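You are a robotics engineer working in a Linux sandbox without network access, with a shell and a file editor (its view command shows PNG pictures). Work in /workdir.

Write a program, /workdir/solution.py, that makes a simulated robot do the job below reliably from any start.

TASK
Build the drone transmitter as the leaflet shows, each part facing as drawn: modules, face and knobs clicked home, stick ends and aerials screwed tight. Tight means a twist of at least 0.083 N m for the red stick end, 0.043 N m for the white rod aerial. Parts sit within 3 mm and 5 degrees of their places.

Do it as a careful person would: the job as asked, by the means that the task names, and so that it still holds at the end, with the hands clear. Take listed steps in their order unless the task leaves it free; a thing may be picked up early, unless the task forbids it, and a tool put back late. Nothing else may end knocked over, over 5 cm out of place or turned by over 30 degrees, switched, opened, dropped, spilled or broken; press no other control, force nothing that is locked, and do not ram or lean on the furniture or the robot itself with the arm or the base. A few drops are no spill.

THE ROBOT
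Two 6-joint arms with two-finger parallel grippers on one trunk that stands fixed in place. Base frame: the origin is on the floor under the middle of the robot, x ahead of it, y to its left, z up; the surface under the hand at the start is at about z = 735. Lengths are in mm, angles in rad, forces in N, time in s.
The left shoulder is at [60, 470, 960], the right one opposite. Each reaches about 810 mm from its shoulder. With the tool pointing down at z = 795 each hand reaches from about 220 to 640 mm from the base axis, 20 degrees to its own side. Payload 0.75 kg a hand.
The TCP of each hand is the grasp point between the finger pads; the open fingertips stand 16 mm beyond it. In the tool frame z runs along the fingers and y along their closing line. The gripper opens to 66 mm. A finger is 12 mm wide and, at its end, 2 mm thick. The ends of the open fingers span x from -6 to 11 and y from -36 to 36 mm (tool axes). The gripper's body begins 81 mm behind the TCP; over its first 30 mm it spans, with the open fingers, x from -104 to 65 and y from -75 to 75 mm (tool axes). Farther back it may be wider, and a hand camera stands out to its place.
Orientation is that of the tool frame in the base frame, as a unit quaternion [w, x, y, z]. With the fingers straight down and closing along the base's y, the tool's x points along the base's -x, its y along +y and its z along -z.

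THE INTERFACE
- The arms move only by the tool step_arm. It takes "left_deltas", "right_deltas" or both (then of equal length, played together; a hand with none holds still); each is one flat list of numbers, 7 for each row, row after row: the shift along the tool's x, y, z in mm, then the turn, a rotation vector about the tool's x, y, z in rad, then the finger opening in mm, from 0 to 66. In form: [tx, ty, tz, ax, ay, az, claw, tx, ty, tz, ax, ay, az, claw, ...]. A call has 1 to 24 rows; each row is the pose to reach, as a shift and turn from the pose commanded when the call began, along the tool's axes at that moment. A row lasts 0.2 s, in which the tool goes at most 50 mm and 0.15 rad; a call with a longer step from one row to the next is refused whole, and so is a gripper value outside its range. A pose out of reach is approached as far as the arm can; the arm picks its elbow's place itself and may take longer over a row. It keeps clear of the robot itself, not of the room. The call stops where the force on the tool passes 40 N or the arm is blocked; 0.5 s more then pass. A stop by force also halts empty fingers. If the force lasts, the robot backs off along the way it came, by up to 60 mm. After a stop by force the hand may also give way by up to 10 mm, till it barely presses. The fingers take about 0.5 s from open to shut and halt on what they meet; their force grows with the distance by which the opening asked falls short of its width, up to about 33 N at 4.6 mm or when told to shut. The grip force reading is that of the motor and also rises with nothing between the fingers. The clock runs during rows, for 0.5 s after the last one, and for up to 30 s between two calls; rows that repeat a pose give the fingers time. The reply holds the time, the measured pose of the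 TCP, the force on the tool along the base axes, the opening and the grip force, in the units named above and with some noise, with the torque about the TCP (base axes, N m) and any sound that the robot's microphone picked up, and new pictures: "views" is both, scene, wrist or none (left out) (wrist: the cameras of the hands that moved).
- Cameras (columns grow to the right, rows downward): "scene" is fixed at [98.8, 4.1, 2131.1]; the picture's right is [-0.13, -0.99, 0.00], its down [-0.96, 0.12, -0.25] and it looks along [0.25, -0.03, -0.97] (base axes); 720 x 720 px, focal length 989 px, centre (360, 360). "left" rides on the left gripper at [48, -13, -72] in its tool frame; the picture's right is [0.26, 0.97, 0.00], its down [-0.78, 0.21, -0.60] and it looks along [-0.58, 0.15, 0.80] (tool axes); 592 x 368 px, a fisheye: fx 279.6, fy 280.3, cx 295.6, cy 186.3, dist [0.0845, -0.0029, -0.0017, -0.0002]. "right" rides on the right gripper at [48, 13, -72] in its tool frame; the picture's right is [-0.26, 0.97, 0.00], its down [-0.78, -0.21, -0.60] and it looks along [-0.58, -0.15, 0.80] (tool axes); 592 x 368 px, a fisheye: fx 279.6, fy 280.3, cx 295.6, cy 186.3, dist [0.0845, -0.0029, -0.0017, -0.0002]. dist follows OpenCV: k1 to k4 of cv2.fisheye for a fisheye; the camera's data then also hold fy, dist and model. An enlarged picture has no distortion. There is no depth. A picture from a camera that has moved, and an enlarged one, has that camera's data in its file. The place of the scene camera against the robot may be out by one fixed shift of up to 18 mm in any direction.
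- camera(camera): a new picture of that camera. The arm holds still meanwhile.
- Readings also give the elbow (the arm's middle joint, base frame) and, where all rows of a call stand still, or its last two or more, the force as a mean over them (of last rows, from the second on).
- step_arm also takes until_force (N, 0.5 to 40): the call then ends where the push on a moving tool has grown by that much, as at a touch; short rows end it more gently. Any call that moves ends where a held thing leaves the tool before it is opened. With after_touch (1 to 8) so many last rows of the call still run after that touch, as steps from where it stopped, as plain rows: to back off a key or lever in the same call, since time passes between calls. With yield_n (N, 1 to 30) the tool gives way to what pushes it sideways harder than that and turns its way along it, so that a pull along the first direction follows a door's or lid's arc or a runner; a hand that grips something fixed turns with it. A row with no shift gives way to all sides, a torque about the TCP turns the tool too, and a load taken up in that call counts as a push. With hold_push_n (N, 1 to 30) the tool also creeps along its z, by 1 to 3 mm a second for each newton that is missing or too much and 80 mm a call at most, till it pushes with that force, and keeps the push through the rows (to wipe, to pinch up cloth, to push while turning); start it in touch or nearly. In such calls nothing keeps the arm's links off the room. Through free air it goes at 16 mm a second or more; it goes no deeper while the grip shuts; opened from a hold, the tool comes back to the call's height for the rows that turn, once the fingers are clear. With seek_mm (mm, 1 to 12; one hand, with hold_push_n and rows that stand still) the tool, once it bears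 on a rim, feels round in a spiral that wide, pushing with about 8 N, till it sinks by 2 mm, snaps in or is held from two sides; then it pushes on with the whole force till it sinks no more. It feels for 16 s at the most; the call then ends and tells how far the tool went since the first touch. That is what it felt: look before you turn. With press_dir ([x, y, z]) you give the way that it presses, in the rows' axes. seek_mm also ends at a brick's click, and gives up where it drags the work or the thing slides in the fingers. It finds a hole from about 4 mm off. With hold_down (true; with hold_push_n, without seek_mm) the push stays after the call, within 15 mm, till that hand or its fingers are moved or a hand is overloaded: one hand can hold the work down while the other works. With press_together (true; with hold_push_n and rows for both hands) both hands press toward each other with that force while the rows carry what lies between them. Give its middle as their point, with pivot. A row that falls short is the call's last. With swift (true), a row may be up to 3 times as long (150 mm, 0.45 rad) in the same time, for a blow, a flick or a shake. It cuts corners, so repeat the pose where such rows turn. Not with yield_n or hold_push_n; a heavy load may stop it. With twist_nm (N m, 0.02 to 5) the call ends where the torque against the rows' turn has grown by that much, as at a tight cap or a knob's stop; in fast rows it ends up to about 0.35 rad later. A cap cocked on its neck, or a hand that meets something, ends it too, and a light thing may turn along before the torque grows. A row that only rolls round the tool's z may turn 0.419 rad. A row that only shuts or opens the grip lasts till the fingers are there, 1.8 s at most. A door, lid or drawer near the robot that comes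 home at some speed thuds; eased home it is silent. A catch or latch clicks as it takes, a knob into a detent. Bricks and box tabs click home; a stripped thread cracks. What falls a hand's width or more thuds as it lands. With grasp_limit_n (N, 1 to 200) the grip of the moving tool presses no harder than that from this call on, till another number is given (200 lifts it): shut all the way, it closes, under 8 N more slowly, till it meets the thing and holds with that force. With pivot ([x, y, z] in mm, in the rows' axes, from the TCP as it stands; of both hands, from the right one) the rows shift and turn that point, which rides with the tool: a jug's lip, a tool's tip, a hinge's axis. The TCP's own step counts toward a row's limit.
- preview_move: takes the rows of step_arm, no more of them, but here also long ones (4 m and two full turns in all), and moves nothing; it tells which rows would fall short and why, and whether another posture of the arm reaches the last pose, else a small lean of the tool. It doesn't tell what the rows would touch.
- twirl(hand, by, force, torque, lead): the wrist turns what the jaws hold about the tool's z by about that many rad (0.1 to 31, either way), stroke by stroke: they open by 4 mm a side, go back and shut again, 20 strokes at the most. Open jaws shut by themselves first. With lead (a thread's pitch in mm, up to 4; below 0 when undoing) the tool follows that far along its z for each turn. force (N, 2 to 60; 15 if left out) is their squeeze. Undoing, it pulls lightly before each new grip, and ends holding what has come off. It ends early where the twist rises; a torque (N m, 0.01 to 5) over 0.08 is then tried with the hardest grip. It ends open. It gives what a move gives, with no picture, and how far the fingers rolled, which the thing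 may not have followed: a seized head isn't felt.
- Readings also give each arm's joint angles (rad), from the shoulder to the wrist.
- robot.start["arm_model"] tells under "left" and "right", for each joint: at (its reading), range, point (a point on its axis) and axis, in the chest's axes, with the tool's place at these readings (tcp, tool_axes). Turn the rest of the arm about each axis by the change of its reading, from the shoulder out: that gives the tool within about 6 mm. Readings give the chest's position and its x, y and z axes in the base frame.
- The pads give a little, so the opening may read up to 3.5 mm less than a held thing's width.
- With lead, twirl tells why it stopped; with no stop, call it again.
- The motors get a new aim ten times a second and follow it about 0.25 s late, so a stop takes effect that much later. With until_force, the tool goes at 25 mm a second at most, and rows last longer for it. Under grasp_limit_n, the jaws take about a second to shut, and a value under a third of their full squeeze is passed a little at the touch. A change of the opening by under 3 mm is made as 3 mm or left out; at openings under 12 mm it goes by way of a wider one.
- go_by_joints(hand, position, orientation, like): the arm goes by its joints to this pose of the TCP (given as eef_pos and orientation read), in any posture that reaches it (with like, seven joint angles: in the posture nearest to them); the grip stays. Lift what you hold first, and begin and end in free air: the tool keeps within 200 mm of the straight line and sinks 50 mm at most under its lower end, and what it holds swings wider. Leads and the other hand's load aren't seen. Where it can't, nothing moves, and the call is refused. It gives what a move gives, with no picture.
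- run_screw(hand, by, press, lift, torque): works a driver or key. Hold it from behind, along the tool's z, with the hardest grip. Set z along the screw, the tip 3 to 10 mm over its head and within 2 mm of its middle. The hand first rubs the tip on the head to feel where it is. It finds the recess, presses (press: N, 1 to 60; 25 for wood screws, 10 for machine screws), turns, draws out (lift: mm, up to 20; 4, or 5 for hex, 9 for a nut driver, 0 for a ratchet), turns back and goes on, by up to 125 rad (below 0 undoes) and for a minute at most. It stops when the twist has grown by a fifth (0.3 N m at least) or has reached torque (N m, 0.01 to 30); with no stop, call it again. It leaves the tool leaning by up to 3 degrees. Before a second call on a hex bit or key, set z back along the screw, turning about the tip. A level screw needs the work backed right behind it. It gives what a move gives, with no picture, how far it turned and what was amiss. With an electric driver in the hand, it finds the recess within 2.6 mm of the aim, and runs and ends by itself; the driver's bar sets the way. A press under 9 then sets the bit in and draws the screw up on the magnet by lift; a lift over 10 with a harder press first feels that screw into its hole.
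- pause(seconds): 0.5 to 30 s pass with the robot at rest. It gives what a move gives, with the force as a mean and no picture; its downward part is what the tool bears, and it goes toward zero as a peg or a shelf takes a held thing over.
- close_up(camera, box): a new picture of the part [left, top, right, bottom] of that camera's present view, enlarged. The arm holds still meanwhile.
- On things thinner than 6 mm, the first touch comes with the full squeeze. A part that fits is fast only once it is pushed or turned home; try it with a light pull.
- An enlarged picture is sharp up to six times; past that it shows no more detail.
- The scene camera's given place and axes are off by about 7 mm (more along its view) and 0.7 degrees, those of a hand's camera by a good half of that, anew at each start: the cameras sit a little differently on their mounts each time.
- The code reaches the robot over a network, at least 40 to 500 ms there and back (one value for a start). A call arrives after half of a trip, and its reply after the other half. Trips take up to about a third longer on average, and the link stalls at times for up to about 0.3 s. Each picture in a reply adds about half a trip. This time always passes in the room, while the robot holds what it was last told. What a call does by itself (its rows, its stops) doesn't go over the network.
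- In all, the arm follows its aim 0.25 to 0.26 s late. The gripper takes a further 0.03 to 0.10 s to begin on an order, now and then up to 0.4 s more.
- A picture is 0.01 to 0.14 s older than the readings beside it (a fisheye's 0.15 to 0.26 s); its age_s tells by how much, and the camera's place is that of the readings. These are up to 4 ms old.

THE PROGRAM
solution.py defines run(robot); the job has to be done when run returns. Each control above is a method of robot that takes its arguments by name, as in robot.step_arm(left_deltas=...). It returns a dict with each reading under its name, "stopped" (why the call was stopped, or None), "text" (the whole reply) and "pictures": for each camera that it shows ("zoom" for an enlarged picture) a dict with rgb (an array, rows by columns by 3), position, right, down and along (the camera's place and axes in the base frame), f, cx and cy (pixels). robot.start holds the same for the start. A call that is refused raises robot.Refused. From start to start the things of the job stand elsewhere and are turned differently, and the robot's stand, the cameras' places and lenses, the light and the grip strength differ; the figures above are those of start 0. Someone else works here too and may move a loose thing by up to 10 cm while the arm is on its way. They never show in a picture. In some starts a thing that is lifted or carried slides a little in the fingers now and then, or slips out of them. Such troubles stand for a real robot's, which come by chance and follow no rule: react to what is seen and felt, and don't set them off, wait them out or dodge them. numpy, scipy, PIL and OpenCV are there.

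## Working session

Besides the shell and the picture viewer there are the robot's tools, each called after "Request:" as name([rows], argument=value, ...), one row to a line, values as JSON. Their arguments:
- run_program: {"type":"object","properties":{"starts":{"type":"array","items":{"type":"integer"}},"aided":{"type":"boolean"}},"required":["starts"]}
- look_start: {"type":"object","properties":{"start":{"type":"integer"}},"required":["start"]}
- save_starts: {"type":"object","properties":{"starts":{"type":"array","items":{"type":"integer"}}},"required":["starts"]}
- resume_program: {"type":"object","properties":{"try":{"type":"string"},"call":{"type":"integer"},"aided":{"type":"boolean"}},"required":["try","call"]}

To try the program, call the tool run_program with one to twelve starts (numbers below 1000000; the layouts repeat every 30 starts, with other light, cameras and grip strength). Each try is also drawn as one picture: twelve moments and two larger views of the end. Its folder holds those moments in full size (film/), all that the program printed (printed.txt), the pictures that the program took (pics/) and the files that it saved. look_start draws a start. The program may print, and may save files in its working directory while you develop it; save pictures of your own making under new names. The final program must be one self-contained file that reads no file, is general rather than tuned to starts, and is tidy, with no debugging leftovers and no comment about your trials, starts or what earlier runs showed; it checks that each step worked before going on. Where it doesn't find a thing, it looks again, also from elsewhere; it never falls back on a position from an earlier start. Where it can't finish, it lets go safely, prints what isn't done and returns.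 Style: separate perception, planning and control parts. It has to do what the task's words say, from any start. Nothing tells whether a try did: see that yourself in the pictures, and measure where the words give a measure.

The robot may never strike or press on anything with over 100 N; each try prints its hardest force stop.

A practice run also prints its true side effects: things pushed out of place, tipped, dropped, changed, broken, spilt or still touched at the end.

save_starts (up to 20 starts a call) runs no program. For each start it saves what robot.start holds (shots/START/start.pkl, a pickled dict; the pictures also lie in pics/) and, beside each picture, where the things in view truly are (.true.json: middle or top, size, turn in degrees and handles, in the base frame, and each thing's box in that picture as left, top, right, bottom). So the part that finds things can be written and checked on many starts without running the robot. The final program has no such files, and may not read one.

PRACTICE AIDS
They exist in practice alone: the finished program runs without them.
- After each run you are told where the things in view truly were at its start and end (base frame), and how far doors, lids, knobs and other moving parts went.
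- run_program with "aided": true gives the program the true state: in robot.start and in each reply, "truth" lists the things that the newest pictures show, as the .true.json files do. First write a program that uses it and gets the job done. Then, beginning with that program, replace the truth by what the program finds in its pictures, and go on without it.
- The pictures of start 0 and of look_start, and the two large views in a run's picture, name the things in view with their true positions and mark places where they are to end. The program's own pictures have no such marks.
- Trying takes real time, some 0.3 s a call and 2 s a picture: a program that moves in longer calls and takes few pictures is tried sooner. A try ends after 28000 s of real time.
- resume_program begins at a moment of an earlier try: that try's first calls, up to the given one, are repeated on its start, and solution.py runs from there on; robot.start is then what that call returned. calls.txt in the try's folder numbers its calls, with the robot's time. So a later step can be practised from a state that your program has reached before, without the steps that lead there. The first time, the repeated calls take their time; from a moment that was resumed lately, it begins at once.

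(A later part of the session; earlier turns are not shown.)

```bash
cd /workdir && cat src/80_job.py
```

```text
# =============================================================================
# The job
# =============================================================================

STATIONS = [(460, 120), (370, 0), (320, 160), (320, 380), (460, 380), (600, 380), (600, 120)]
STEPS = [(kind, seat) for kind in LEAFLET_ORDER for seat in kind.seats]
MOST_MOVES, MOST_SETBACKS = 30, 8  # for each step
EASY_FIT = 4.5  # a part that costs more to fit from where it lies is first brought nearer


class Stuck(Exception):
    """The job cannot go on."""


class Job:
    """Finds the parts, brings the base within the right arm's easy reach, and fits them in the leaflet's order."""

    def __init__(self, robot):
        self.scene = Scene()
        self.fitter, self.helper = self.workers = [Worker(robot, side, self.scene) for side in ("right", "left")]
        self.ferried = set()
        self.site = None  # where the base was found to stand well
        self.done = 0  # how many of the steps are finished

    def use(self, worker):
        """Gets the other arm out of the way."""
        for other in self.workers:
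            if other is not worker:
                other.park()
        return worker

    def scan_at(self, worker, point, distance, facing=None, **options):
        """Looks at a place on the table; False if the arm cannot get a view of it."""
        goal = viewpoint(worker, np.array([*point[:2], TABLE_Z]), distance, facing)
        if goal is not None:
            self.use(worker).travel(goal)
            worker.scan(**options)
        return goal is not None

    def rummage_at(self, worker, point, facing=None):
        """Looks for the lacking parts around a place where they need not lie flat on the table."""
        if self.scan_at(worker, point, 300, facing, any_rest=True, least_support=GOOD_SUPPORT):
            for kind in self.scene.lacking():
                if kind in LEAFLET_ORDER:
                    worker.rummage(kind, np.array([*point[:2], TABLE_Z]))

    def nearest_to(self, point):
        return self.fitter if point[1] < 0 else self.helper

    def survey(self):
        """Finds the cameras' true places on the hands, and looks over the whole table."""
        for worker in self.workers:
            worker.park()
        for worker in self.workers:
            side = np.sign(worker.chain.shoulder[1])
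            if worker is self.helper:
                worker.calibration.share_stand(self.fitter.calibration)
            self.use(worker).travel(viewpoint(worker, np.array([460, side * 120, TABLE_Z]), 350, 0.0))
            sure = worker.find_mount()
            log('mount', sure, difference(worker.mount, worker.stated_mount))  # DEV
            for x, y in STATIONS:
                self.scan_at(worker, (x, side * y), 350, 0.0)
        log('lacking', [kind.name for kind in self.scene.lacking()])  # DEV

    def search(self):
        """Looks for the things that are not known: where something was glimpsed, then all over, from changing places."""
        scene = self.scene
        for attempt in range(3):
            if attempt and AERIAL in scene.lacking():
                scene.things = scene.besides(*scene.rack())
            looks = [(self.nearest_to(point), point, 400) for point in scene.leads()]
            for worker in sorted(self.workers, key=lambda worker: worker.parked):
                side = np.sign(worker.chain.shoulder[1])
                here = [] if worker.parked else [worker.tool[:3, 3]]
                stations = [np.array([x + 45 * attempt, side * (y + 60 * attempt - 60)]) for x, y in STATIONS]
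                stations.sort(key=lambda point: norm(point - worker.tool[:2, 3]))
                looks += [(worker, point, 330 - 30 * attempt) for point in here + stations]
            for worker, point, distance in looks:
                if not scene.lacking():
                    return
                self.scan_at(worker, point, distance, any_rest=True)
            for point in [thing.middle for thing in scene.things if thing.kind.radius > 60] + scene.leads():
                if scene.lacking():
                    self.rummage_at(self.nearest_to(point), point, (0.0, 1.3, -1.3)[attempt])
        if scene.lacking():
            raise Stuck(f"the {scene.lacking()[0].name} cannot be found")

    def carry_out(self, move):
        """Takes a thing to another place on the table."""
        worker = self.use(move.arm)
        worker.take(move.thing, move.hold)
        if move.thing is self.scene.base:
            worker.drag(move.goal)
        else:
            worker.lift()
            worker.leave(move.goal)
            self.ferried.add(move.thing)

    def place_base(self):
        """One move toward having the base at a good site; True once it is."""
        base = self.scene.base
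        if self.site is None or norm(base.middle - self.site) > 25:
            move = plan_site(self.workers, self.fitter, self.scene)
            if move:
                self.carry_out(move)
                return False
            self.site = base.middle
        return True

    def fit_part(self, kind, seat):
        """One move toward having a part in a seat; True once it is."""
        scene, fitter = self.scene, self.fitter
        things = sorted(scene.all_of(kind), key=lambda thing: (
            not scene.astray(thing), not thing.upright, norm(thing.middle - fitter.chain.shoulder)))
        for thing in things:
            move = plan_fitting(fitter, thing, seat, scene)
            if move and (move.cost < EASY_FIT or thing in self.ferried):
                self.use(fitter).take(thing, move.hold)
                fitter.lift()
                fitter.insert(move.goal)
                fitter.secure(thing, move.goal)
                return True
            if scene.astray(thing):
                break
        move = plan_handover(self.workers, fitter, things[0], seat, scene)
        if move is None:
            scene.forget(things[0])
            raise Setback(f"the {kind.name} cannot be taken")
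        self.carry_out(move)
        return False

    def recover(self):
        """After a setback: puts down what a hand still holds, and looks at the place again."""
        for worker in self.workers:
            if not worker.parked:
                spot = apply(worker.tool, PINCH)
                worker.put_down()
                self.rummage_at(worker, spot)

    def persist(self, step, *arguments):
        """Repeats a step until it is done, with everything found and the base at a good site."""
        setbacks, shaken = 0, False
        for _ in range(MOST_MOVES):
            try:
                if shaken:
                    self.recover()
                shaken = False
                self.search()
                checkpoint(self)  # DEV
                if self.place_base() and step(*arguments):
                    return
            except Setback as setback:
                log('SETBACK', setback)  # DEV
                setbacks, shaken = setbacks + 1, True
                if setbacks == MOST_SETBACKS:
                    raise
        raise Stuck("one step takes too many moves")

    def build(self):
        self.survey()
        for kind, seat in STEPS[self.done:]:
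            self.persist(self.fit_part, kind, seat)
            if kind.thread:
                self.persist(self.fitter.tighten, kind, seat)
            self.done += 1

    def stand_clear(self):
        """Puts down what a hand holds and takes both hands away from the work."""
        for worker in sorted(self.workers, key=lambda worker: worker.parked):
            with suppress(Setback, worker.robot.Refused):
                worker.put_down()
            with suppress(Setback, worker.robot.Refused):
                worker.park()


def run(robot):
    job = Job(robot)
    try:
        job.build()
        print("The transmitter is built.")
    except (Stuck, Setback, robot.Refused) as reason:
        print(f"Stopped: {reason}. Not done:", ", ".join(kind.name for kind, _ in STEPS[job.done:]))
    job.stand_clear()
```

```bash
cd /workdir && cat src/75_worker.py
```

```text
# =============================================================================
# Control: looking for things, taking them, leaving them, fitting them
# =============================================================================

EMPTY_GAP = 1.0  # fingers that shut farther hold nothing
SPIN_LIMIT, LAST_STROKE = 2.7, 0.55
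TWIST_MARGIN, FIRM_READINGS = 0.045, 3  # a part is tight once so many readings pass its twist by this much (N m)


class Setback(Exception):
    """A step did not go as planned; the job looks again and plans anew."""


class Worker(Arm):
    """An arm that handles the things of a scene."""

    def __init__(self, robot, side, scene):
        super().__init__(robot, side)
        self.scene = scene
        self.parked = False
        self.taken_from, self.held_gap = None, 0.0
        self.unturned = 0.0  # how far the part that was last started on a thread has yet to turn

    def look(self, points=None, margin=12):
        view = super().look(points, margin)
        view.mat_map = self.scene.mat
        return view

    def go(self, poses, pace=1.0):
        done = self.glide(poses, pace)
        self.check_load()
        if not done:
            raise Setback("the arm was stopped")

    def travel(self, goal):
        self.parked = False
        self.go(route(self, goal, self.scene.besides(self.load)))
        self.fix_aim()

    def straight(self, goal, pace=0.35):
        step = difference(goal, self.tool)
        count = 1 + int(norm(step[:3]) / 12)
        self.go([nudged(self.tool, step * k / count) for k in range(1, count + 1)], pace)

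    def park(self):
        if not self.parked:
            self.travel(pose(self.chain.shoulder + (300, 0, 60), TOOL_DOWN))
        self.parked = True

    @property
    def slipped(self):
        return self.load is not None and self.gap < max(self.held_gap - 2.5, EMPTY_GAP)

    def check_load(self):
        """Gives up a load that has slipped, unless the shutting fingers have caught it again by its top."""
        if not self.slipped:
            return
        thing, T = self.load, self.tool @ self.grasp
        if self.gap < EMPTY_GAP:
            self.load, self.opening = None, FULL_GAP
            self.scene.forget(thing)
        else:
            fall = apply(T, thing.kind.hull)[:, 2].max() - apply(self.tool, PINCH)[2] - 4
            self.grasp, self.held_gap = inverse(self.tool) @ shifted(T, -EZ * max(fall, 0)), self.gap
            self.measure_load(self.look(apply(self.tool @ self.grasp, thing.kind.hull), 30), 4.0)
        raise Setback(f"the {thing.kind.name} slipped")

    def scan(self, any_rest=False, least_support=FAIR_SUPPORT):
        """Brings the scene up to date with what can be seen from here."""
        scene, view = self.scene, self.look()
        if not view.located:
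            return
        scene.note_mat(view)
        for thing in scene.things:
            if thing is not self.load and has_gone(view, thing):
                log('gone', thing.kind.name)  # DEV
                scene.forget(thing)
        tried = []
        while True:
            blobs = [blob for blob in find_blobs(view, scene.things) if scene.expected(blob.middle, any_rest)
                     and all(norm(blob.middle - point) > 3 for point in tried)]
            blob = max(blobs, key=lambda blob: (blob.whole, blob.area), default=None)
            if blob is None or not blob.whole:
                scene.glimpses += blobs
                return
            tried.append(blob.middle)
            zoom = self.look(blob.corners, 8)
            if zoom.inside(zoom.project(blob.corners), -25).all():
                kinds, others = scene.expected(blob.middle, any_rest), scene.around(blob.middle, 90)
                thing = identify(zoom, blob, kinds, others, any_rest, least_support)
                log('blob', blob.middle, int(blob.area), thing and (thing.kind.name, thing.middle, yaw_of(thing.T) / DEG), level=1)  # DEV
                if thing:
                    scene.add(thing)
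                else:
                    scene.glimpses.append(blob)

    def rummage(self, kind, point):
        """Looks for a part on and against the things around a point; a view from aside has to bear a find out."""
        view, others = self.look(), self.scene.around(point, 200)
        finds = [find_astray(self.look(spot + SQUARE * (kind.size + 12), 4), kind, spot, others)
                 for spot in suspects(view, kind, point, others)]
        log('rummage', kind.name, [int(merit) for merit, _ in finds])  # DEV
        keep('suspects', view, kind, Estimate(pose(point), None), Estimate(None, None), others)  # DEV
        for _, thing in sorted((find for find in finds if find[1]), key=lambda find: -find[0])[:2]:
            aside = viewpoint(self, thing.middle + 100 * unit(self.tool[:3, 1] * (1, 1, 0)), 170 + kind.size)
            if aside is not None and kind in self.scene.lacking():
                self.travel(aside)
                self.look()
                keep('rummage', view, kind, Estimate(pose(point), None), Estimate(thing.T, None), others)  # DEV
                _, thing = fit_astray(self.look(apply(thing.T, kind.hull), 20), kind, [thing.T], view.T[:3, 3], others)
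                log('rummage', thing and (thing.middle, thing.T[2, :3]))  # DEV
                if thing:
                    keep('rummage', view, kind, Estimate(pose(point), None), Estimate(thing.T, None), others)  # DEV
                    self.scene.add(thing)

    def locate(self, thing, shift):
        self.measure(thing, self.look(apply(thing.T, thing.kind.hull), 8 + 4 * shift), shift)

    def measure(self, thing, view, shift):
        """Measures where a thing stands, if that is within some mm of where it should."""
        scene, others = self.scene, self.scene.around(thing.middle, 60, thing)
        if thing.kind is scene.assembly:
            T = refind_base(view, thing, others, shift)
        else:
            T = refind(view, thing, others, shift, scene.astray(thing))
        thing.kind is scene.assembly or log('  locate', thing.kind.name, T is not None and difference(T, thing.T), level=1)  # DEV
        if T is None:
            scene.forget(thing)
            raise Setback(f"the {thing.kind.name} is not where it was")
        thing.T = T

    def take(self, thing, hold):
        """Grips a thing where it lies; a hold that goes wrong is shunned from then on."""
        log('take', self.side, thing.kind.name, thing.middle, 'lean %.0f' % (lean_of(thing.T @ hold.tools) / DEG), 'cost %.1f' % hold.costs)  # DEV
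        self.failures.append(thing.T @ hold.tools)
        self.reach_for(thing, hold)
        self.grip(0, grasp_limit_n=200)
        log('  gap %.1f of %.1f' % (self.gap, hold.widths), self.miss(thing.T @ hold.tools, PINCH), level=1)  # DEV
        if not -4.5 < self.gap - hold.widths < 2.5:
            self.grip(hold.openings)
            self.withdraw()
            raise Setback(f"the {thing.kind.name} was not gripped well")
        self.failures.pop()
        self.load, self.taken_from, self.held_gap = thing, thing.T, self.gap
        self.grasp = squared(inverse(self.tool) @ thing.T, hold.tools)

    def reach_for(self, thing, hold):
        """Brings the open fingers around a thing, measuring its place twice on the way."""
        planned = thing.T

        def tool(height=0.0):
            return backed(thing.T @ hold.tools, height)

        self.opening = hold.openings
        self.travel(tool(CARRY_HEIGHT))
        self.look()
        self.locate(thing, 3.0)
        if norm(rotvec(thing.T @ inverse(planned))) > 0.25 or norm(thing.T[:3, 3] - planned[:3, 3]) > 15:
            raise Setback(f"the {thing.kind.name} lies otherwise")
        self.straight(tool(clearance(thing, tool(), hold.openings)))
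        self.look()
        self.locate(thing, 1.5)
        if norm(rotvec(thing.T @ inverse(planned))) > 0.4:
            raise Setback(f"the {thing.kind.name} lies otherwise")
        self.settle(tool(clearance(thing, tool(), hold.openings)), across=1.0, upright=3, turn=2 * DEG, yaw=2 * DEG)
        self.straight(tool(1.0))
        self.settle(tool(), across=0.7, upright=1.0, turn=1.2 * DEG, yaw=1.5 * DEG)
        log('  at grip', self.miss(tool(), PINCH), level=1)  # DEV
        if norm(self.miss(tool(), PINCH)[:3]) > 4:
            self.withdraw()
            raise Setback(f"the fingers do not get around the {thing.kind.name}")
        if hold.widths in thing.kind.shallow:
            self.press(tool(), PINCH, 1.5)

    def lift(self):
        self.straight(shifted(self.tool, EZ * 12))
        self.straight(shifted(self.tool, EZ * 25), 0.6)
        self.measure_load(self.look(apply(self.tool @ self.grasp, self.load.kind.hull), 20), 2.0)

    def measure_load(self, view, slack):
        """Measures how the load sits in the fingers."""
        kind = self.load.kind
        prior = in_fingers(self.tool, self.grasp, kind, slack)
        others = self.scene.around(self.load.middle, 60, self.load)
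        found = wary_fit(view, kind.mesh, prior, others)
        grasp = inverse(self.tool) @ found.T
        log('  load support %.2f' % found.support, difference(grasp, self.grasp), level=1)  # DEV
        keep('load', view, kind, prior, found, others)  # DEV
        if found.support > 0.25:
            self.grasp, self.load.T = grasp, found.T

    def let_go(self):
        self.relax()
        self.load.T, self.load = self.tool @ self.grasp, None
        self.grip(self.held_gap + RELEASE_ROOM + 2)

    def withdraw(self):
        self.straight(backed(self.tool, 20))
        self.straight(backed(self.tool, CARRY_HEIGHT - 20), 0.8)

    def leave(self, goal):
        """Puts the load down at a pose on the table."""
        thing = self.load
        log('leave', thing.kind.name, goal[:3, 3], goal[2, 2])  # DEV
        self.travel(shifted(goal, EZ * CARRY_HEIGHT) @ inverse(self.grasp))
        self.scan()
        if on_map(self.scene.room(self.scene.besides(thing)), apply(goal, thing.kind.hull)).min() == 0:
            raise Setback(f"there is no room for the {thing.kind.name}")
        self.straight(shifted(goal, EZ * 10) @ inverse(self.grasp), 0.6)
        self.look()
        self.measure_load(self.look(apply(self.load.T, thing.kind.hull), 20), 2.0)
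        tool = goal @ inverse(self.grasp)
        self.settle(shifted(tool, EZ * 6), self.foot, across=2.0, turn=1.5 * DEG, yaw=4 * DEG)
        if self.press(tool, self.foot, 4) > 7.5:
            self.failures.append(tool)
            raise Setback(f"the {thing.kind.name} does not come down on the table")
        self.let_go()
        self.withdraw()
        thing.T = laid_flat(thing.T, goal)
        self.look()
        self.locate(thing, 2.0)

    def put_down(self):
        """Gets rid of the load, if there is one."""
        if self.load and self.load.kind is self.scene.assembly:
            self.let_go()
            self.withdraw()
        elif self.load:
            self.leave(plan_put_down(self, self.scene))

    def drag(self, site):
        """Slides the gripped base over the table to a site."""
        scene, start = self.scene, self.scene.base.T
        log('drag', start[:3, 3], site[:3, 3])  # DEV
        count = 2 + int(norm(site[:3, 3] - start[:3, 3]) / 20)
        self.go([shifted(slide(start, site, k / count), EZ * 3) @ inverse(self.grasp) for k in range(count + 1)], 0.4)
        self.press(site @ inverse(self.grasp), PINCH, 3, np.inf)
        self.let_go()
        self.withdraw()
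        scene.base.T = laid_flat(scene.base.T, site)
        self.look()
        self.locate(scene.base, 6.0)

    def align(self, seat, height):
        """Brings the load so high above a seat, watching both."""
        scene, kind = self.scene, self.load.kind
        yaw = max(0.6 / kind.radius, 0.4 * DEG) if kind.period else 4 * DEG
        for _ in range(6):
            self.settle(shifted(scene.base.T @ seat, EZ * height) @ inverse(self.grasp), self.foot, yaw=min(yaw, 1.5 * DEG))
            view = self.look(np.r_[apply(self.tool @ self.grasp, kind.hull), apply(scene.base.T @ seat, kind.hull)], 45)
            self.measure_load(view, 1.0)
            self.measure(scene.base, view, 1.2)
            miss = self.miss(shifted(scene.base.T @ seat, EZ * height) @ inverse(self.grasp), self.foot)
            log('  align', miss, level=1)  # DEV
            if norm(miss[:2]) < 0.8 and abs(miss[2]) < 2 and norm(miss[3:5]) < 1.8 * DEG and abs(miss[5]) < 1.3 * yaw:
                break

    def insert(self, seat):
        """Sets the load into a seat of the base, presses it home or starts it on its thread, and lets go."""
        base, kind = self.scene.base, self.load.kind
        log('insert', kind.name, seat[:3, 3])  # DEV

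        def tool(height):
            return shifted(base.T @ seat, EZ * height) @ inverse(self.grasp)

        def enters():
            height = self.press(tool(0), self.foot, 6, gate - 2.5, lambda: self.slipped)
            return self.slipped or height < max(3.6, 2.2 + kind.thread * THREAD_LEAD)

        self.travel(tool(kind.gates[-1] + 45))
        self.look()
        self.locate(base, 3.0)
        self.clicked = False
        for gate in kind.gates:
            self.straight(tool(gate + 5), 0.5)
            self.look()
            self.align(seat, gate + 3)
        for _ in range(3):
            if enters():
                break
            log('  WIGGLE')  # DEV
            self.wiggle()
            if enters():
                break
            log('  AGAIN')  # DEV
            self.straight(tool(gate + 5))
            self.look()
            self.align(seat, gate + 3)
        else:
            self.failures.append(self.taken_from @ inverse(self.grasp))
            raise Setback(f"the {kind.name} does not go in")
        if kind.clicks and not (self.clicked or self.slipped):
            self.press(tool(0), self.foot, 22, np.inf, lambda: self.clicked)
        self.unturned = kind.thread
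        if kind.thread and not self.slipped:
            self.stroke(kind)
        self.let_go()
        self.withdraw()

    def secure(self, thing, seat):
        """Makes sure that a part which was set into a seat sits there and, if it is to, has clicked home."""
        kind = thing.kind
        for _ in range(3):
            if not self.sits(thing, seat):
                self.hover(seat, kind.mesh.high[2] + 60, FULL_GAP)
                if not self.sits(thing, seat):
                    raise Setback(f"the {kind.name} does not sit in its place")
            if self.clicked or not kind.clicks:
                break
            self.push_home(kind, seat)
        self.scene.join_to_base(thing, seat)

    def sits(self, thing, seat):
        """Measures where a part is that should be in a seat, or at the top of its thread; True if it is there."""
        base, kind = self.scene.base, thing.kind
        seat = shifted(seat, EZ * self.unturned * THREAD_LEAD)
        thing.T = base.T @ seat
        self.look()
        view = self.look(apply(thing.T, kind.hull), 50)
        self.measure(base, view, 1.5)
        prior = within(base.T @ seat, [1, 1, 2.5], [0.02, 0.02, 0.02 * bool(kind.period)])
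        found = wary_fit(view, kind.mesh, prior, [base.mesh])
        thing.T, miss = found.T, difference(found.T, prior.T)
        keep('inspect', view, kind, prior, found, [base.mesh])  # DEV
        log('inspect', kind.name, 'support 0 %.2f' % found.support, miss, 'clicked', self.clicked)  # DEV
        astray = norm(miss[:2]) > 2.5 or miss[2] > 5 or norm(miss[3:]) > 4.5 * DEG
        return self.clicked or (found.support > 0.25 and (kind.thread > 0 or not astray))

    def hover(self, spot, height, opening):
        """Brings the upright hand over a spot (a pose in the base's frame); returns the tool's pose with its tips there."""
        base = self.scene.base
        upright = np.array([flat_pose(0, 0, FINGERTIP, yaw) @ pose(rotation=TOOL_DOWN) for yaw in np.arange(24) * 15 * DEG])
        tools = base.T @ spot @ upright
        costs = strain(self, tools) + crowding(hand_at(tools, np.full(24, opening)), self.scene.besides(base))
        tool = spot @ upright[costs.argmin()]
        self.opening = opening
        self.travel(backed(base.T @ tool, height))
        self.look()
        self.locate(base, 3.0)
        return tool

    def push_home(self, kind, seat):
        """Presses a part with the fingertips until it clicks."""
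        base, tips = self.scene.base, np.array([3.2, 0, FINGERTIP])
        log('push home', kind.name)  # DEV
        tool = self.hover(seat @ pose((*kind.grips[0][0][:2], kind.mesh.high[2])), 45, 8) @ pose(-tips * EX)
        self.straight(backed(base.T @ tool, 8))
        self.look()
        self.locate(base, 1.5)
        self.settle(backed(base.T @ tool, 6), across=1.0, turn=1.5 * DEG, yaw=10 * DEG)
        self.press(base.T @ tool, tips, 28, 4, lambda: self.clicked)
        self.relax()
        self.withdraw()

    def stroke(self, kind):
        """Turns the gripped part down its thread: as far as the wrist goes, but only in small steps near the end.

        Returns how many of these steps met more than the twist that the part needs.
        """
        spin, firm = self.q[5], 0
        if self.unturned > LAST_STROKE:
            self.roll(min(spin + self.unturned - 0.15, SPIN_LIMIT), 5)
        else:
            for angle in np.linspace(0, LAST_STROKE, 7)[1:]:
                self.roll(spin + angle, 5)
                firm += self.twist > kind.twist + TWIST_MARGIN
                log('  twist %.2f' % self.twist, level=1)  # DEV
                if firm == FIRM_READINGS:
                    break
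        self.unturned -= self.q[5] - spin
        return firm

    def tighten(self, kind, seat):
        """Screws a part down that is on its thread, with a new grip for each stroke; True once it withstands its twist."""
        base, ((_, _, height), _, width, _) = self.scene.base, kind.grips[0]
        spot = seat @ pose(EZ * (height + PINCH[2] - FINGERTIP))

        def tool():
            upright = base.T @ spot @ pose(EZ * (FINGERTIP + max(self.unturned, 0) * THREAD_LEAD), TOOL_DOWN)
            spun = upright @ flat_pose(0, 0, 0, self.q[5] - self.calibration.joints(upright)[5])
            return spun @ pose(-PINCH * EX * (self.unturned <= LAST_STROKE))  # the last strokes need the pads' middle

        self.hover(spot, kind.mesh.high[2] - height + 30, width + 14)
        self.straight(backed(tool(), 3))
        firm = 0
        for _ in range(20):
            self.roll(-SPIN_LIMIT if self.unturned > LAST_STROKE else min(self.q[5], SPIN_LIMIT - 1))
            self.look()
            self.locate(base, 2.0)
            self.settle(tool(), PINCH * EZ, across=0.7, upright=1.2, turn=1.2 * DEG, yaw=np.inf)
            self.grip(0, grasp_limit_n=kind.squeeze)
            gripped = self.gap > width - 3
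            if gripped:
                firm += self.stroke(kind)
            log('  stroke left %.2f firm %d' % (self.unturned, firm), 'gap', self.gap, self.miss(tool(), PINCH * EZ)[:3])  # DEV
            self.relax()
            self.grip(width + 9)
            if firm >= FIRM_READINGS or not gripped:
                break
        self.withdraw()
        return firm >= FIRM_READINGS
```

```bash
cd /workdir && cat src/48_astray.py src/47_identify.py src/45_scene.py
```

```text
# =============================================================================
# Perception: a part that lies any way on or against other things
# =============================================================================

SQUARE = np.array([(-1, -1, 0), (1, -1, 0), (1, 1, 0), (-1, 1, 0)])
TUMBLES = 600  # how many turns of a part are tried


def suspects(view, kind, point, others):
    """The few points near a given one at which the colours suit a kind better than they suit the known things."""
    reach = 110 + kind.size / 2
    swatch = Swatch(view, point + SQUARE * reach, others)
    shares = np.bincount(kind.mesh.material, kind.mesh.areas, len(COLOURS)) / kind.mesh.areas.sum()
    gain = np.log(np.sqrt(shares) @ np.exp(swatch.gain.reshape(len(COLOURS), 2, -1).max(1)) / np.sqrt(shares).sum())
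    blur = 0.35 * kind.size * view.f / view.local(point)[2] / swatch.step
    gain = cv2.GaussianBlur(np.clip(gain, 0, 0.7).reshape(SWATCH, SWATCH), (0, 0), blur, borderType=cv2.BORDER_CONSTANT)
    rays = swatch.rays @ view.T[:3, :3].T
    points = view.T[:3, 3] + rays * (np.minimum(swatch.depth, (TABLE_Z - view.T[2, 3]) / rays[:, 2])[:, None] - 12)
    peaks = np.flatnonzero((gain == cv2.dilate(gain, None)) & (gain > 0.02))
    peaks = peaks[(norm(points[peaks] - point) < reach) & (points[peaks, 0] < LEAFLET_X)]
    return points[peaks[np.argsort(-gain.ravel()[peaks])[:8]]]


def likely_poses(swatch, kind, point):
    """The few poses of a thing near a point that suit the colours best."""
    dice = np.random.default_rng(0)

    def tried(middle, rotation):
        return swatch.best_shift(kind.mesh, pose(middle - rotation @ kind.middle, rotation))

    def varied(T, spread):
        return tried(apply(T, kind.middle), rot(dice.normal(0, spread, 3)) @ T[:3, :3])

    guesses = [tried(point, rot(dice.normal(0, 0.3, 3)) @ rot(EZ * dice.uniform(0, 2 * np.pi)) @ rest)
               for (rest, _), _ in zip(itertools.cycle(kind.rests), range(TUMBLES))]
    for spread, count in ((0.2, 30), (0.1, 15), (0.05, 8)):
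        guesses.sort(key=lambda guess: -guess[0])
        guesses = [max([guess] + [varied(guess[1], spread) for _ in range(10)], key=lambda guess: guess[0])
                   for guess in guesses[:count]]
    return [T for _, T in guesses]


def pushed_back(view, meshes):
    """Shapes that look the same in a view, but are so far off that they hide nothing."""
    return [mesh.moved(pose(-view.T[:3, 3], 2 * np.eye(3))) for mesh in meshes]


def fit_astray(view, kind, guesses, eye, others):
    """The merit of the best fit from some poses whose distance from an eye is unsure, and the thing or None."""
    middle = apply(guesses[0], kind.middle)
    swatch, behind = Swatch(view, middle + SQUARE * (kind.size + 12), others), pushed_back(view, others)
    results = [(0.0, None)]
    for T in guesses:
        prior = loosely(kind, T, 1 + kind.size / 25, 0.08)
        prior.cov[:3, :3] += np.outer(unit(middle - eye), unit(middle - eye)) * 10 ** 2
        rough = fit(view, kind.mesh, prior, behind)
        found = fit(view, kind.mesh, loosely(kind, rough.T, 1, 0.03), others)
        if min(rough.support + 0.1, found.support) > GOOD_SUPPORT and in_view(view, Thing(kind, found.T)):
            results.append(judge(swatch, kind, found))
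    return max(results, key=lambda result: result[0])


def find_astray(view, kind, point, others):
    """The merit of the best pose for a thing near a point of an enlarged view, and the thing or None."""
    swatch = Swatch(view, point + SQUARE * (kind.size + 12), pushed_back(view, others))
    return fit_astray(view, kind, likely_poses(swatch, kind, point), view.T[:3, 3], others)


FAIR_SUPPORT, GOOD_SUPPORT = 0.33, 0.5


def footprint(view, kind, T):
    """The area that a thing covers in a view, as measured on the table."""
    return cv2.contourArea(cv2.convexHull(
        view.on_plane(view.project(apply(T, kind.hull)), TABLE_Z + 10)[:, :2].astype(np.float32)))


def on_table(T, shift, yaw, tilt=0.004):
    """The estimate for a thing that rests on something level."""
    return within(T, [shift, shift, 0.8], [tilt, tilt, yaw])


def loosely(kind, T, shift, turn):
    """The estimate for a thing that may lie any way; a round one is left as it is turned about its axis."""
    return within(T, shift, [turn, turn, turn * bool(kind.period)], T)


def best_turns(swatch, kind, rest, period, middle):
    """The few yaws of a resting thing that suit the colours best: (merit, kind, pose) each."""
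    yaws = np.arange(0, max(period, 0.1), 15 * DEG)
    found = [swatch.best_shift(kind.mesh, kind.resting(middle, rot(EZ * yaw) @ rest)) for yaw in yaws]
    chosen = []
    for k in np.argsort([-merit for merit, _ in found]):
        if len(chosen) < 4 and all(abs(wrap(yaws[k] - yaws[other], period)) > 0.4 for other in chosen):
            chosen.append(k)
    return [(found[k][0] * kind.favour, kind, found[k][1]) for k in chosen]


def identify(view, blob, kinds, others, any_rest, least_support):
    """The thing that best explains a blob in an enlarged view, or None."""
    outward = blob.corners - blob.middle
    swatch = Swatch(view, blob.middle + unit(outward) * np.maximum(1.15 * norm(outward) + 6, 40)[:, None], others)
    pixel, guesses = view.project(blob.middle)[None], []
    for kind in kinds:
        for rest, period in kind.rests if any_rest else kind.rests[:1]:
            middle = view.on_plane(pixel, apply(kind.resting(blob.middle, rest), kind.middle)[2])[0]
            if 0.12 < blob.area / footprint(view, kind, kind.resting(middle, rest)) < 4:
                guesses += best_turns(swatch, kind, rest, period, middle)
    guesses.sort(key=lambda guess: -guess[0])
    fits = [(kind, fit(view, kind.mesh, on_table(T, 1.5 + kind.radius / 25, 0.12 * has_yaw(kind, T)), others))
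            for merit, kind, T in guesses[:6] if merit > 0.7 * guesses[0][0] > 0]
    if all(found.support < least_support for _, found in fits):
        return None
    _, thing = max((judge(swatch, kind, found) for kind, found in fits), key=lambda result: result[0])
    return thing if thing and in_view(view, thing) else None


def in_view(view, thing):
    return view.inside(view.project(apply(thing.T, thing.kind.skin))).mean() > 0.85


def has_yaw(kind, T):
    return bool(kind.period) or abs(T[2, 2]) < 0.5


def judge(swatch, kind, found, enough=np.inf):
    """The merit of a fit, and the thing if edges and colours bear it out, or enough of its edges alone."""
    merit, pixels = swatch.merit(kind.mesh, found.T)
    log('  judge', kind.name, 'gain %.2f support %.2f' % (merit / max(pixels, 1), found.support), level=2)  # DEV
    keep('judge', swatch.view, kind, found, found, ())  # DEV
    if found.support < (FAIR_SUPPORT if merit > 0.35 * max(pixels, 20) else enough):
        return 0.0, None
    return max(merit, 1) * kind.favour * (0.2 + found.support), Thing(kind, found.T)


def look_alike_turns(thing):
    """The axes of a thing about which half a turn leaves its outline much the same, but not the thing."""
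    if thing.kind.period:
        return [EZ] * (thing.kind.period > np.pi) if thing.upright else [EX, EY, EZ]
    return [EX] * (thing.kind.lies or not thing.upright)


def refind(view, thing, others, shift, astray):
    """The thing's pose if it is still about where it was, or None. It may turn out to lie end for end."""
    kind = thing.kind
    swatch = Swatch(view, thing.middle + 1.15 * (apply(thing.T, kind.hull) - thing.middle), others)
    yaw = min(0.1, shift / kind.radius) * has_yaw(kind, thing.T)

    def near(T):
        return wary_fit(view, kind.mesh, loosely(kind, T, shift, shift / 50) if astray else on_table(T, shift, yaw), others)

    merit, found = judge(swatch, kind, near(thing.T), GOOD_SUPPORT)
    merit *= 1.06
    for axis in look_alike_turns(thing):
        over = rot(np.pi * axis)
        other = judge(swatch, kind, near(thing.T @ pose(kind.middle - over @ kind.middle, over)))
        merit, found = max((merit, found), other, key=lambda result: result[0])
    return found.T if found else None


def refind_base(view, base, others, shift):
    """The base's pose if it is still about where it was, though it may have been pushed or turned; else None."""
    mesh, prior = base.kind.mesh, on_table(base.T, shift, shift / 200)
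    found = wary_fit(view, mesh, prior, others)
    if found.support < GOOD_SUPPORT:
        pushed = fit(view, mesh, on_table(fit(view, mesh, on_table(base.T, 10, 0.12), others).T, 2, 0.012), others)
        found = pushed if pushed.support > found.support + 0.1 else found
    log('  base support %.2f' % found.support, difference(found.T, base.T), level=1)  # DEV
    keep('base', view, base.kind, prior, found, others)  # DEV
    return found.T if found.support > 0.3 else None


def has_gone(view, thing):
    """Whether a view shows bare mat where a thing should be."""
    points = thing.middle + 0.6 * (apply(thing.T, thing.kind.skin) - thing.middle)
    pixels = view.project(points)
    seen = view.inside(pixels, 2) & (view.local(points)[:, 2] > 20) & np.isinf(cast(view.hand.quads, view.rays(pixels))[0])
    if seen.mean() < 0.6 or norm(view.local(thing.middle)) > 550:
        return False
    return sample(view.mat.astype(np.uint8), pixels[seen][None]).mean() > 0.8


# =============================================================================
# Perception: what lies where on the table
# =============================================================================

MAP_LOW, MAP_SIZE, MAT_CELL = np.array([100.0, -800.0]), np.array([900, 1600]), 5
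LEAFLET_X = 660.0  # nothing is put down beyond this, where the leaflet stands
WORK_LOW, WORK_HIGH = np.array([190.0, -640.0]), np.array([800.0, 640.0])


def on_map(grid, points):
    """The values of a map of the table at points."""
    cells = np.clip((points[..., :2] - MAP_LOW) // MAT_CELL, 0, np.array(grid.shape) - 1).astype(int)
    return grid[cells[..., 0], cells[..., 1]]


def off_mat(view, pixels):
    """Which pixels look past the near edge or the sides of the mat."""
    points = view.on_plane(pixels)
    return (points[:, 0] < LEAFLET_X) & ~on_map(view.mat_map, points)


def silhouette(view, quads, grow=0):
    """The pixels that quads, given in the camera's frame, cover."""
    mask = np.zeros(view.size[::-1], np.uint8)
    ahead = quads[quads[..., 2].max(1) > 5]
    for corners in np.clip(view.pixels(ahead) * 4, -1e5, 1e5).astype(np.int32):
        cv2.fillConvexPoly(mask, corners, 1, shift=2)
    return cv2.dilate(mask, np.ones((2 * grow + 1,) * 2, np.uint8)) > 0


@dataclass
class Blob:
    middle: np.ndarray  # where its middle lies if that is just above the table
    corners: np.ndarray
    area: float
    whole: bool  # hardly any of it is cut off by the fingers or the picture's border


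def find_blobs(view, known):
    """Patches that are neither mat, nor fingers, nor one of the known things."""
    hidden = silhouette(view, view.hand.quads, 6)
    hidden[:2] = hidden[-2:] = hidden[:, :2] = hidden[:, -2:] = True
    rest = ~view.mat & ~hidden
    rest[rest] = ~off_mat(view, np.argwhere(rest)[:, ::-1])
    for thing in known:
        local = view.local(apply(thing.T, thing.kind.hull))
        if local[:, 2].min() > 10:
            cover = np.zeros(rest.shape, np.uint8)
            outer = cv2.convexHull(view.pixels(local).astype(np.int32))
            cv2.fillConvexPoly(cover, outer, 1)
            cv2.polylines(cover, [outer], True, 1, int(2 + 8 * view.f / local[:, 2].mean()))
            rest &= cover == 0
    rest = cv2.morphologyEx(rest.astype(np.uint8), cv2.MORPH_OPEN, np.ones((3, 3), np.uint8))
    rest = cv2.morphologyEx(rest, cv2.MORPH_CLOSE, np.ones((5, 5), np.uint8))
    count, labels, stats, middles = cv2.connectedComponentsWithStats(rest)
    rims = labels * (cv2.erode(rest, None) == 0)
    cuts = rims[cv2.dilate(hidden.astype(np.uint8), np.ones((5, 5), np.uint8)) > 0]
    whole = np.bincount(cuts, minlength=count) < 0.12 * np.bincount(rims.ravel(), minlength=count)
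    blobs = []
    for label, middle in enumerate(view.on_plane(middles[1:], TABLE_Z + 10), 1):
        left, top, width, height, pixels = stats[label]
        local = view.local(middle)
        area = pixels * local[2] ** 3 / norm(local) / view.f ** 2
        near = norm(local) < 1.9 * (view.T[2, 3] - TABLE_Z)
        if near and 60 < area < 36000 and (middle[:2] > WORK_LOW).all() and (middle[:2] < WORK_HIGH).all():
            corners = np.array([(0, 0), (0, 1), (1, 0), (1, 1)]) * (width, height) + (left, top)
            blobs.append(Blob(middle, view.on_plane(corners, TABLE_Z + 10), area, whole[label]))
    return blobs


class Scene:
    """The things found so far, the parts that have become one with the base, and where bare mat has been seen."""

    def __init__(self):
        self.things = []
        self.assembly, self.fitted = BASE, []
        self.glimpses = []  # blobs that were seen only in part or could not be told
        self.cells = MAP_LOW + (np.indices(MAP_SIZE // MAT_CELL).transpose(1, 2, 0) + 0.5) * MAT_CELL
        self.bare, self.mat = np.zeros((2, *self.cells.shape[:2]), bool)

    def all_of(self, kind):
        return [thing for thing in self.things if thing.kind is kind]

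    def besides(self, *things):
        return [thing for thing in self.things if thing not in things]

    @property
    def base(self):
        return self.all_of(self.assembly)[0]

    def lacking(self):
        """The kinds of which fewer have been found than there are."""
        return [kind for kind in (self.assembly, HOLDER, *LEAFLET_ORDER)
                if len(self.all_of(kind)) + self.fitted.count(kind) < max(len(kind.seats), 1)]

    def leads(self):
        """Where something was glimpsed that no known thing accounts for, the largest first."""
        points = []
        for blob in sorted(self.glimpses, key=lambda blob: -blob.area):
            if blob.middle[0] < LEAFLET_X and not self.around(blob.middle, 5) and all(norm(blob.middle - p) > 60 for p in points):
                points.append(blob.middle)
        self.glimpses = []
        return points[:4]

    def rack(self):
        """The holder and the aerials that stand on it."""
        holders = self.all_of(HOLDER)
        return holders + [aerial for aerial in self.all_of(AERIAL) for holder in holders
                          if aerial.upright and norm((aerial.middle - holder.middle)[:2]) < 35]

    def astray(self, thing):
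        """Whether a loose part lies on or against something where it does not belong."""
        return (thing.askew or not thing.on_table) and thing not in self.rack()

    def expected(self, point, any_way):
        """The kinds that may turn up at a point: those that are lacking, and those that may have been moved there.

        Unless they may lie any way, the aerials that are not known to be elsewhere stand on the holder.
        """
        near = [thing.kind for thing in self.things if thing.kind.radius < 60 and thing.kind is not AERIAL
                and norm((thing.middle - point)[:2]) < 125]
        kinds = list(dict.fromkeys(self.lacking() + near))
        pinned = 2 - self.fitted.count(AERIAL) - sum(aerial not in self.rack() for aerial in self.all_of(AERIAL))
        if any_way:
            return kinds + LOADED_HOLDERS[1:pinned + 1] * (HOLDER in kinds)
        return [LOADED_HOLDERS[pinned] if kind is HOLDER else kind for kind in kinds if kind is not AERIAL]

    def add(self, thing):
        """Takes in a thing; if its kind is complete, it stands for the nearest one of them."""
        if thing.kind in LOADED_HOLDERS:
            aerials = [Thing(AERIAL, thing.T @ seat) for seat in HOLDER_SEATS[:LOADED_HOLDERS.index(thing.kind)]]
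            self.things = self.besides(*self.rack()) + [Thing(HOLDER, thing.T)] + aerials
        elif thing.kind in self.lacking():
            self.things.append(thing)
        else:
            min(self.all_of(thing.kind), key=lambda other: norm(other.middle - thing.middle)).T = thing.T

    def forget(self, thing):
        """Drops a thing that is no longer where it was; the holder and its aerials go together."""
        self.things = self.besides(*self.rack()) if thing in self.rack() else self.besides(thing)

    def join_to_base(self, thing, seat):
        base = self.base
        base.kind = self.assembly = replace(base.kind, mesh=join(base.kind.mesh, thing.kind.mesh.moved(seat)))
        self.things.remove(thing)
        self.fitted.append(thing.kind)

    def around(self, point, reach, without=None):
        """The shapes of the things near a point."""
        return [thing.mesh for thing in self.things
                if thing is not without and norm((thing.middle - point)[:2]) < reach + thing.kind.radius]

    def note_mat(self, view):
        local = view.local(np.dstack([self.cells, np.full(self.bare.shape, TABLE_Z)]))
        pixels = view.pixels(local)
        seen = view.inside(pixels, 2) & (norm(local) < 2 * (view.T[2, 3] - TABLE_Z)) & (local[..., 2] > 0)
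        mat = cv2.erode((view.mat & ~silhouette(view, view.hand.quads, 6)).astype(np.uint8), np.ones((3, 3), np.uint8))
        self.bare |= seen & (sample(mat, pixels) > 0)
        bare = cv2.morphologyEx(self.bare.astype(np.uint8), cv2.MORPH_OPEN, np.ones((3, 3), np.uint8))
        count, labels, stats, _ = cv2.connectedComponentsWithStats(bare)
        if count > 1:
            largest = (labels == 1 + stats[1:, cv2.CC_STAT_AREA].argmax()).astype(np.uint8)
            self.mat[:] = cv2.erode(cv2.fillConvexPoly(largest, cv2.convexHull(cv2.findNonZero(largest)), 1), None)

    def room(self, things):
        """A map of the distance to the nearest of some things or to the edge of the mat."""
        free = (self.mat & (self.cells[..., 0] < LEAFLET_X)).astype(np.uint8)
        for thing in things:
            cells = (apply(thing.T, thing.kind.hull)[:, :2] - MAP_LOW) // MAT_CELL
            cv2.fillConvexPoly(free, cv2.convexHull(cells[:, ::-1].astype(np.int32)), 0)
        return cv2.distanceTransform(free, cv2.DIST_L2, 5) * MAT_CELL
```

```bash
cd /workdir && cat dev/exp_drop.py dev/harness.py dev/build.py; cat dev/sum.py dev/rum.py
```

```text
EVERY = 2
def experiment(job):
    seed = int(abs(job.fitter.robot.start['right_eef_pos'][0] * 10)) + int(abs(job.fitter.robot.start['left_eef_pos'][1] * 10))
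    dice = np.random.default_rng(seed); dropped = set(); insert = Worker.insert; fit_part = Job.fit_part
    def dropping(self, seat):
        base, kind = self.scene.base, self.load.kind
        if (job.done + seed) % EVERY == 0 and job.done not in dropped:
            dropped.add(job.done)
            goal = shifted(base.T @ seat, EZ * (kind.gates[-1] + 45)) @ inverse(self.grasp)
            way = route(self, goal, self.scene.besides(self.load)); self.parked = False
            back = dice.uniform(10, 110)
            k = max([0] + [i for i, T in enumerate(way) if norm((T - goal)[:2, 3]) > back])
            self.go(way[:k + 1]); log('INJECT drop', kind.name, 'at', apply(inverse(base.T), (self.tool @ self.grasp)[:3, 3]))
            self.opening = min(self.gap + 10, 66); self.glide(way[k + 1:k + 2] or way[-1:]); self.grip(0); self.check_load()
        insert(self, seat)
    def forgetting(self, kind, seat):
        done = fit_part(self, kind, seat)
        if done and (job.done + seed) % 9 == 1:
            log('INJECT forget base'); self.scene.forget(self.scene.base); self.fitter.park()
        return done
    Worker.insert, Job.fit_part, Worker.tighten = dropping, forgetting, lambda *a: True
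    main(job)
import pickle, io, time, os, traceback, json
CONFIG = json.load(open('/workdir/dev/config.json'))
_out = open('log.txt', 'w'); _keep = open('keep.pkl', 'wb'); CALLS = [0]; _last = {}
_NAMES = {k.name: k for k in KINDS + LOADED_HOLDERS}
def _fmt(x):
    if isinstance(x, np.ndarray):
        if x.shape == (6,): return '[%.1f %.1f %.1f | %.1f %.1f %.1f]' % (*x[:3], *(x[3:] / DEG))
        return '[' + ' '.join('%.1f' % v for v in x.ravel()) + ']'
    if isinstance(x, tuple): return ' '.join(map(_fmt, x))
    if isinstance(x, float): return '%.2f' % x
    return str(x)
def log(*a, level=0):
    print(level, CALLS[0], *map(_fmt, a), file=_out, flush=True)
def keep(tag, view, what, prior, found, others):
    if CONFIG.get('keep', True):
        f32 = lambda m: dict(quads=m.quads.astype(np.float32), material=m.material.astype(np.uint8))
        what = what.name
        pickle.dump(dict(tag=tag, call=_last['pic'], T=view.T, mat=view.usual_mat, hand=view.hand.quads.astype(np.float32), what=what,
                         prior=(prior.T, prior.cov), found=(found.T, found.cov, found.support),
                         seats=list(SEATS), things=[(t.kind.name, t.T) for t in _last['job'].scene.things]), _keep); _keep.flush()
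class _P(pickle.Pickler):
    def persistent_id(self, o):
        if isinstance(o, Kind) and o is _NAMES.get(o.name): return o.name
        if isinstance(o, Proxy): return 'robot'
        if isinstance(o, type) and o.__name__ in globals() and o is globals()[o.__name__] and o.__module__ == Job.__module__: return 'class ' + o.__name__
class _U(pickle.Unpickler):
    def persistent_load(self, n): return _last['robot'] if n == 'robot' else globals()[n[6:]] if n.startswith('class ') else _NAMES[n]
def checkpoint(job):
    s = job.__dict__.pop('survey', None); _P(open('ck_%d.pkl' % CALLS[0], 'wb')).dump(job); log('CHECKPOINT', 't %.0f' % _last.get('t', 0), 'cpu %.0f' % time.process_time())
    if CONFIG.get('stop') and len(job.scene.fitted) >= CONFIG['stop']: raise Stuck('dev stop')
_cmd = {}; _jf = open('joints.pkl', 'wb')
def _joints(kw, r):
    for w in _last['job'].workers:
        rows = kw.get(w.side + '_deltas')
        if rows:
            rows = np.reshape(rows, (-1, 7)); q = w.joints_read(r); C = _cmd.get(w.side, w.chain.forward(w.q))
            way = [w.chain.joints(C @ pose(x[:3], rot(x[3:6]))) for x in rows]
            _cmd[w.side] = w.chain.forward(q if r['stopped'] else way[-1])
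            pickle.dump(dict(call=CALLS[0], side=w.side, before=w.chain.joints(C), way=np.array(way), q0=w.q, q=q, load=w.load and w.load.kind.name, stopped=r['stopped'],
                             lever=w.chain.load(q), force=r[w.side + '_contact_force'], by=[f.name for f in traceback.extract_stack()[-7:-2]]), _jf); _jf.flush()
class Proxy:
    def __init__(self, robot): self._r = robot; self.start = robot.start; self.Refused = robot.Refused
    def __getattr__(self, name):
        def call(**kw):
            r = getattr(self._r, name)(**kw); CALLS[0] += 1; _last['t'] = r.get('time_s', _last.get('t'))
            if name == 'step_arm': _joints(kw, r)
            if name == 'go_by_joints': _cmd[kw['hand']] = pose(kw['position'], Rotation.from_quat(np.roll(kw['orientation'], -1)).as_matrix())
            if name == 'close_up': _last['pic'] = CALLS[0]
            else:
                extra = [l for l in r['text'].splitlines() if not l.startswith(('left', 'right', 'time_s', 'chest', 'stopped', 'stops so far'))]
                if extra or r['stopped']: log('REPLY', name, r['stopped'], extra)
            return r
        return call
_Job = Job
SEATS = []; _join = Scene.join_to_base
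def _j(self, thing, seat): SEATS.append((thing.kind.name, seat)); self.seats_dev = list(SEATS); _join(self, thing, seat)
Scene.join_to_base = _j
def _make(robot):
    if CONFIG.get('resume'):
        job = _U(open('/workdir/runs/%s/ck_%d.pkl' % tuple(CONFIG['resume']), 'rb')).load(); CALLS[0] = CONFIG['resume'][1]
    else: job = _Job(robot)
    _last['job'] = job; SEATS[:] = getattr(job.scene, 'seats_dev', [])
    return job
def run(robot):
    _last['robot'] = robot = Proxy(robot); job = _make(robot)
    try:
        (experiment if 'experiment' in globals() else main)(job)
    except Exception as e: log('EXC', traceback.format_exc()); print(repr(e))
    log('END', 't %.0f' % _last.get('t', 0), 'cpu %.0f' % time.process_time())
def main(job):
    if job.scene.things:
        job.survey = lambda: None
        if len(job.scene.fitted) > job.done:
            kind, seat = STEPS[job.done]
            if kind.thread: job.persist(job.fitter.tighten, kind, seat)
            job.done += 1
    try: job.build(); print('built')
    except (Stuck, Setback) as e: log('STUCK', e); print('stuck', e)
    if not CONFIG.get('stop'): job.stand_clear()
import sys,glob,json,re
# usage: build.py [--final] [--resume RUN CALL] [--stop N] [experiment.py]
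a=sys.argv[1:]; s=''.join(open(f).read() for f in sorted(glob.glob('/workdir/src/*.py'))); cfg={}
if '--final' in a: s=''.join(l for l in s.splitlines(True) if not l.rstrip().endswith('# DEV'))
else:
    if '--resume' in a: i=a.index('--resume'); cfg['resume']=[a[i+1],int(a[i+2])]
    if '--stop' in a: cfg['stop']=int(a[a.index('--stop')+1])
    s+='\n\n'+open('/workdir/dev/harness.py').read().replace("json.load(open('/workdir/dev/config.json'))",repr(cfg))
    for x in a:
        if x.endswith('.py'): s+='\n\n'+open(x).read()
open('/workdir/solution.py','w').write(s); compile(s,'s','exec'); print(len(s.splitlines()),'lines',cfg)
import sys,re,glob,os
# one compact line per run: events
for run in sorted(glob.glob('/workdir/runs/%s_*'%sys.argv[1]),key=lambda p:int(p.split('start')[-1])):
    if len(sys.argv)>2 and run.split('start')[-1] not in sys.argv[2:]: continue
    ev=[]; n=0
    for l in open(run+'/log.txt'):
        w=l.split()
        if not w: continue
        if not w[0].isdigit():
            if 'Error' in l or 'Refused' in l: ev.append(l.strip()[:120])
            continue
        if w[0]!='0': continue
        c,t=w[1],' '.join(w[2:])
        if t.startswith('SETBACK'): ev.append(f'{c}:{t[8:].replace("the ","")}')
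        elif t.startswith(('INJECT','rummage')): ev.append(f'{c}:{t[:95]}')
        elif t.startswith(('WIGGLE','AGAIN','push home','STUCK','EXC','gone')): ev.append(f'{c}:{t[:50]}')
        elif t.startswith('REPLY'):
            if 'stopped' in t: ev.append(f'{c}:STOP({re.sub(r".*hand.: ","",t).split(";")[0][:34]})') if 'torque grew' not in t and 'left the tool' not in t else None
            m=re.search(r"heard: ([^']*)",t)
            if m and m[1]!='snap': ev.append(f'{c}:<{m[1]}>')
        elif t.startswith('lacking') and '[]' not in t: ev.append(t)
        elif t.startswith('mount False'): ev.append(t[:11])
        elif t.startswith('inspect'):
            n+=1; m=re.search(r'inspect (.*) support (\S+) (\S+) \[(.*) \| (.*)\]',t); d=[float(x) for x in (m[4]+' '+m[5]).split()]
            if max(map(abs,d[:2]))>1.5 or abs(d[2])>2.5 or max(map(abs,d[3:]))>2.5 or float(m[3])<.35: ev.append(f'{c}:insp {m[1]} s{m[3]} [{m[4]}|{m[5]}]')
        elif t.startswith('END'): ev.append(f'END {c} calls, {t[4:]}')
    print(os.path.basename(run),f'({n})','; '.join(ev))
exec(open('/workdir/dev/lib.py').read())
ims=[];lab=[]
for run in sorted(glob.glob('/workdir/runs/%s_*'%sys.argv[1]),key=lambda p:int(p.split('start')[-1])):
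    run=run.split('/')[-1]; K=keeps(run)
    for i,e in enumerate(K):
        if e['tag']!='rummage': continue
        T=e['found'][0]; kind=NAMES[e['what']]
        if T is None: continue
        j=[x for x in K[:i] if x['tag']=='judge' and np.allclose(x['found'][0],T)][-1]
        ims.append(draw(KV(j),kind.mesh,T,300,.45)); lab.append('%s %d s%.2f'%(run[9:],j['call'],j['found'][2]))
mont(ims,6,300,labels=lab)
```

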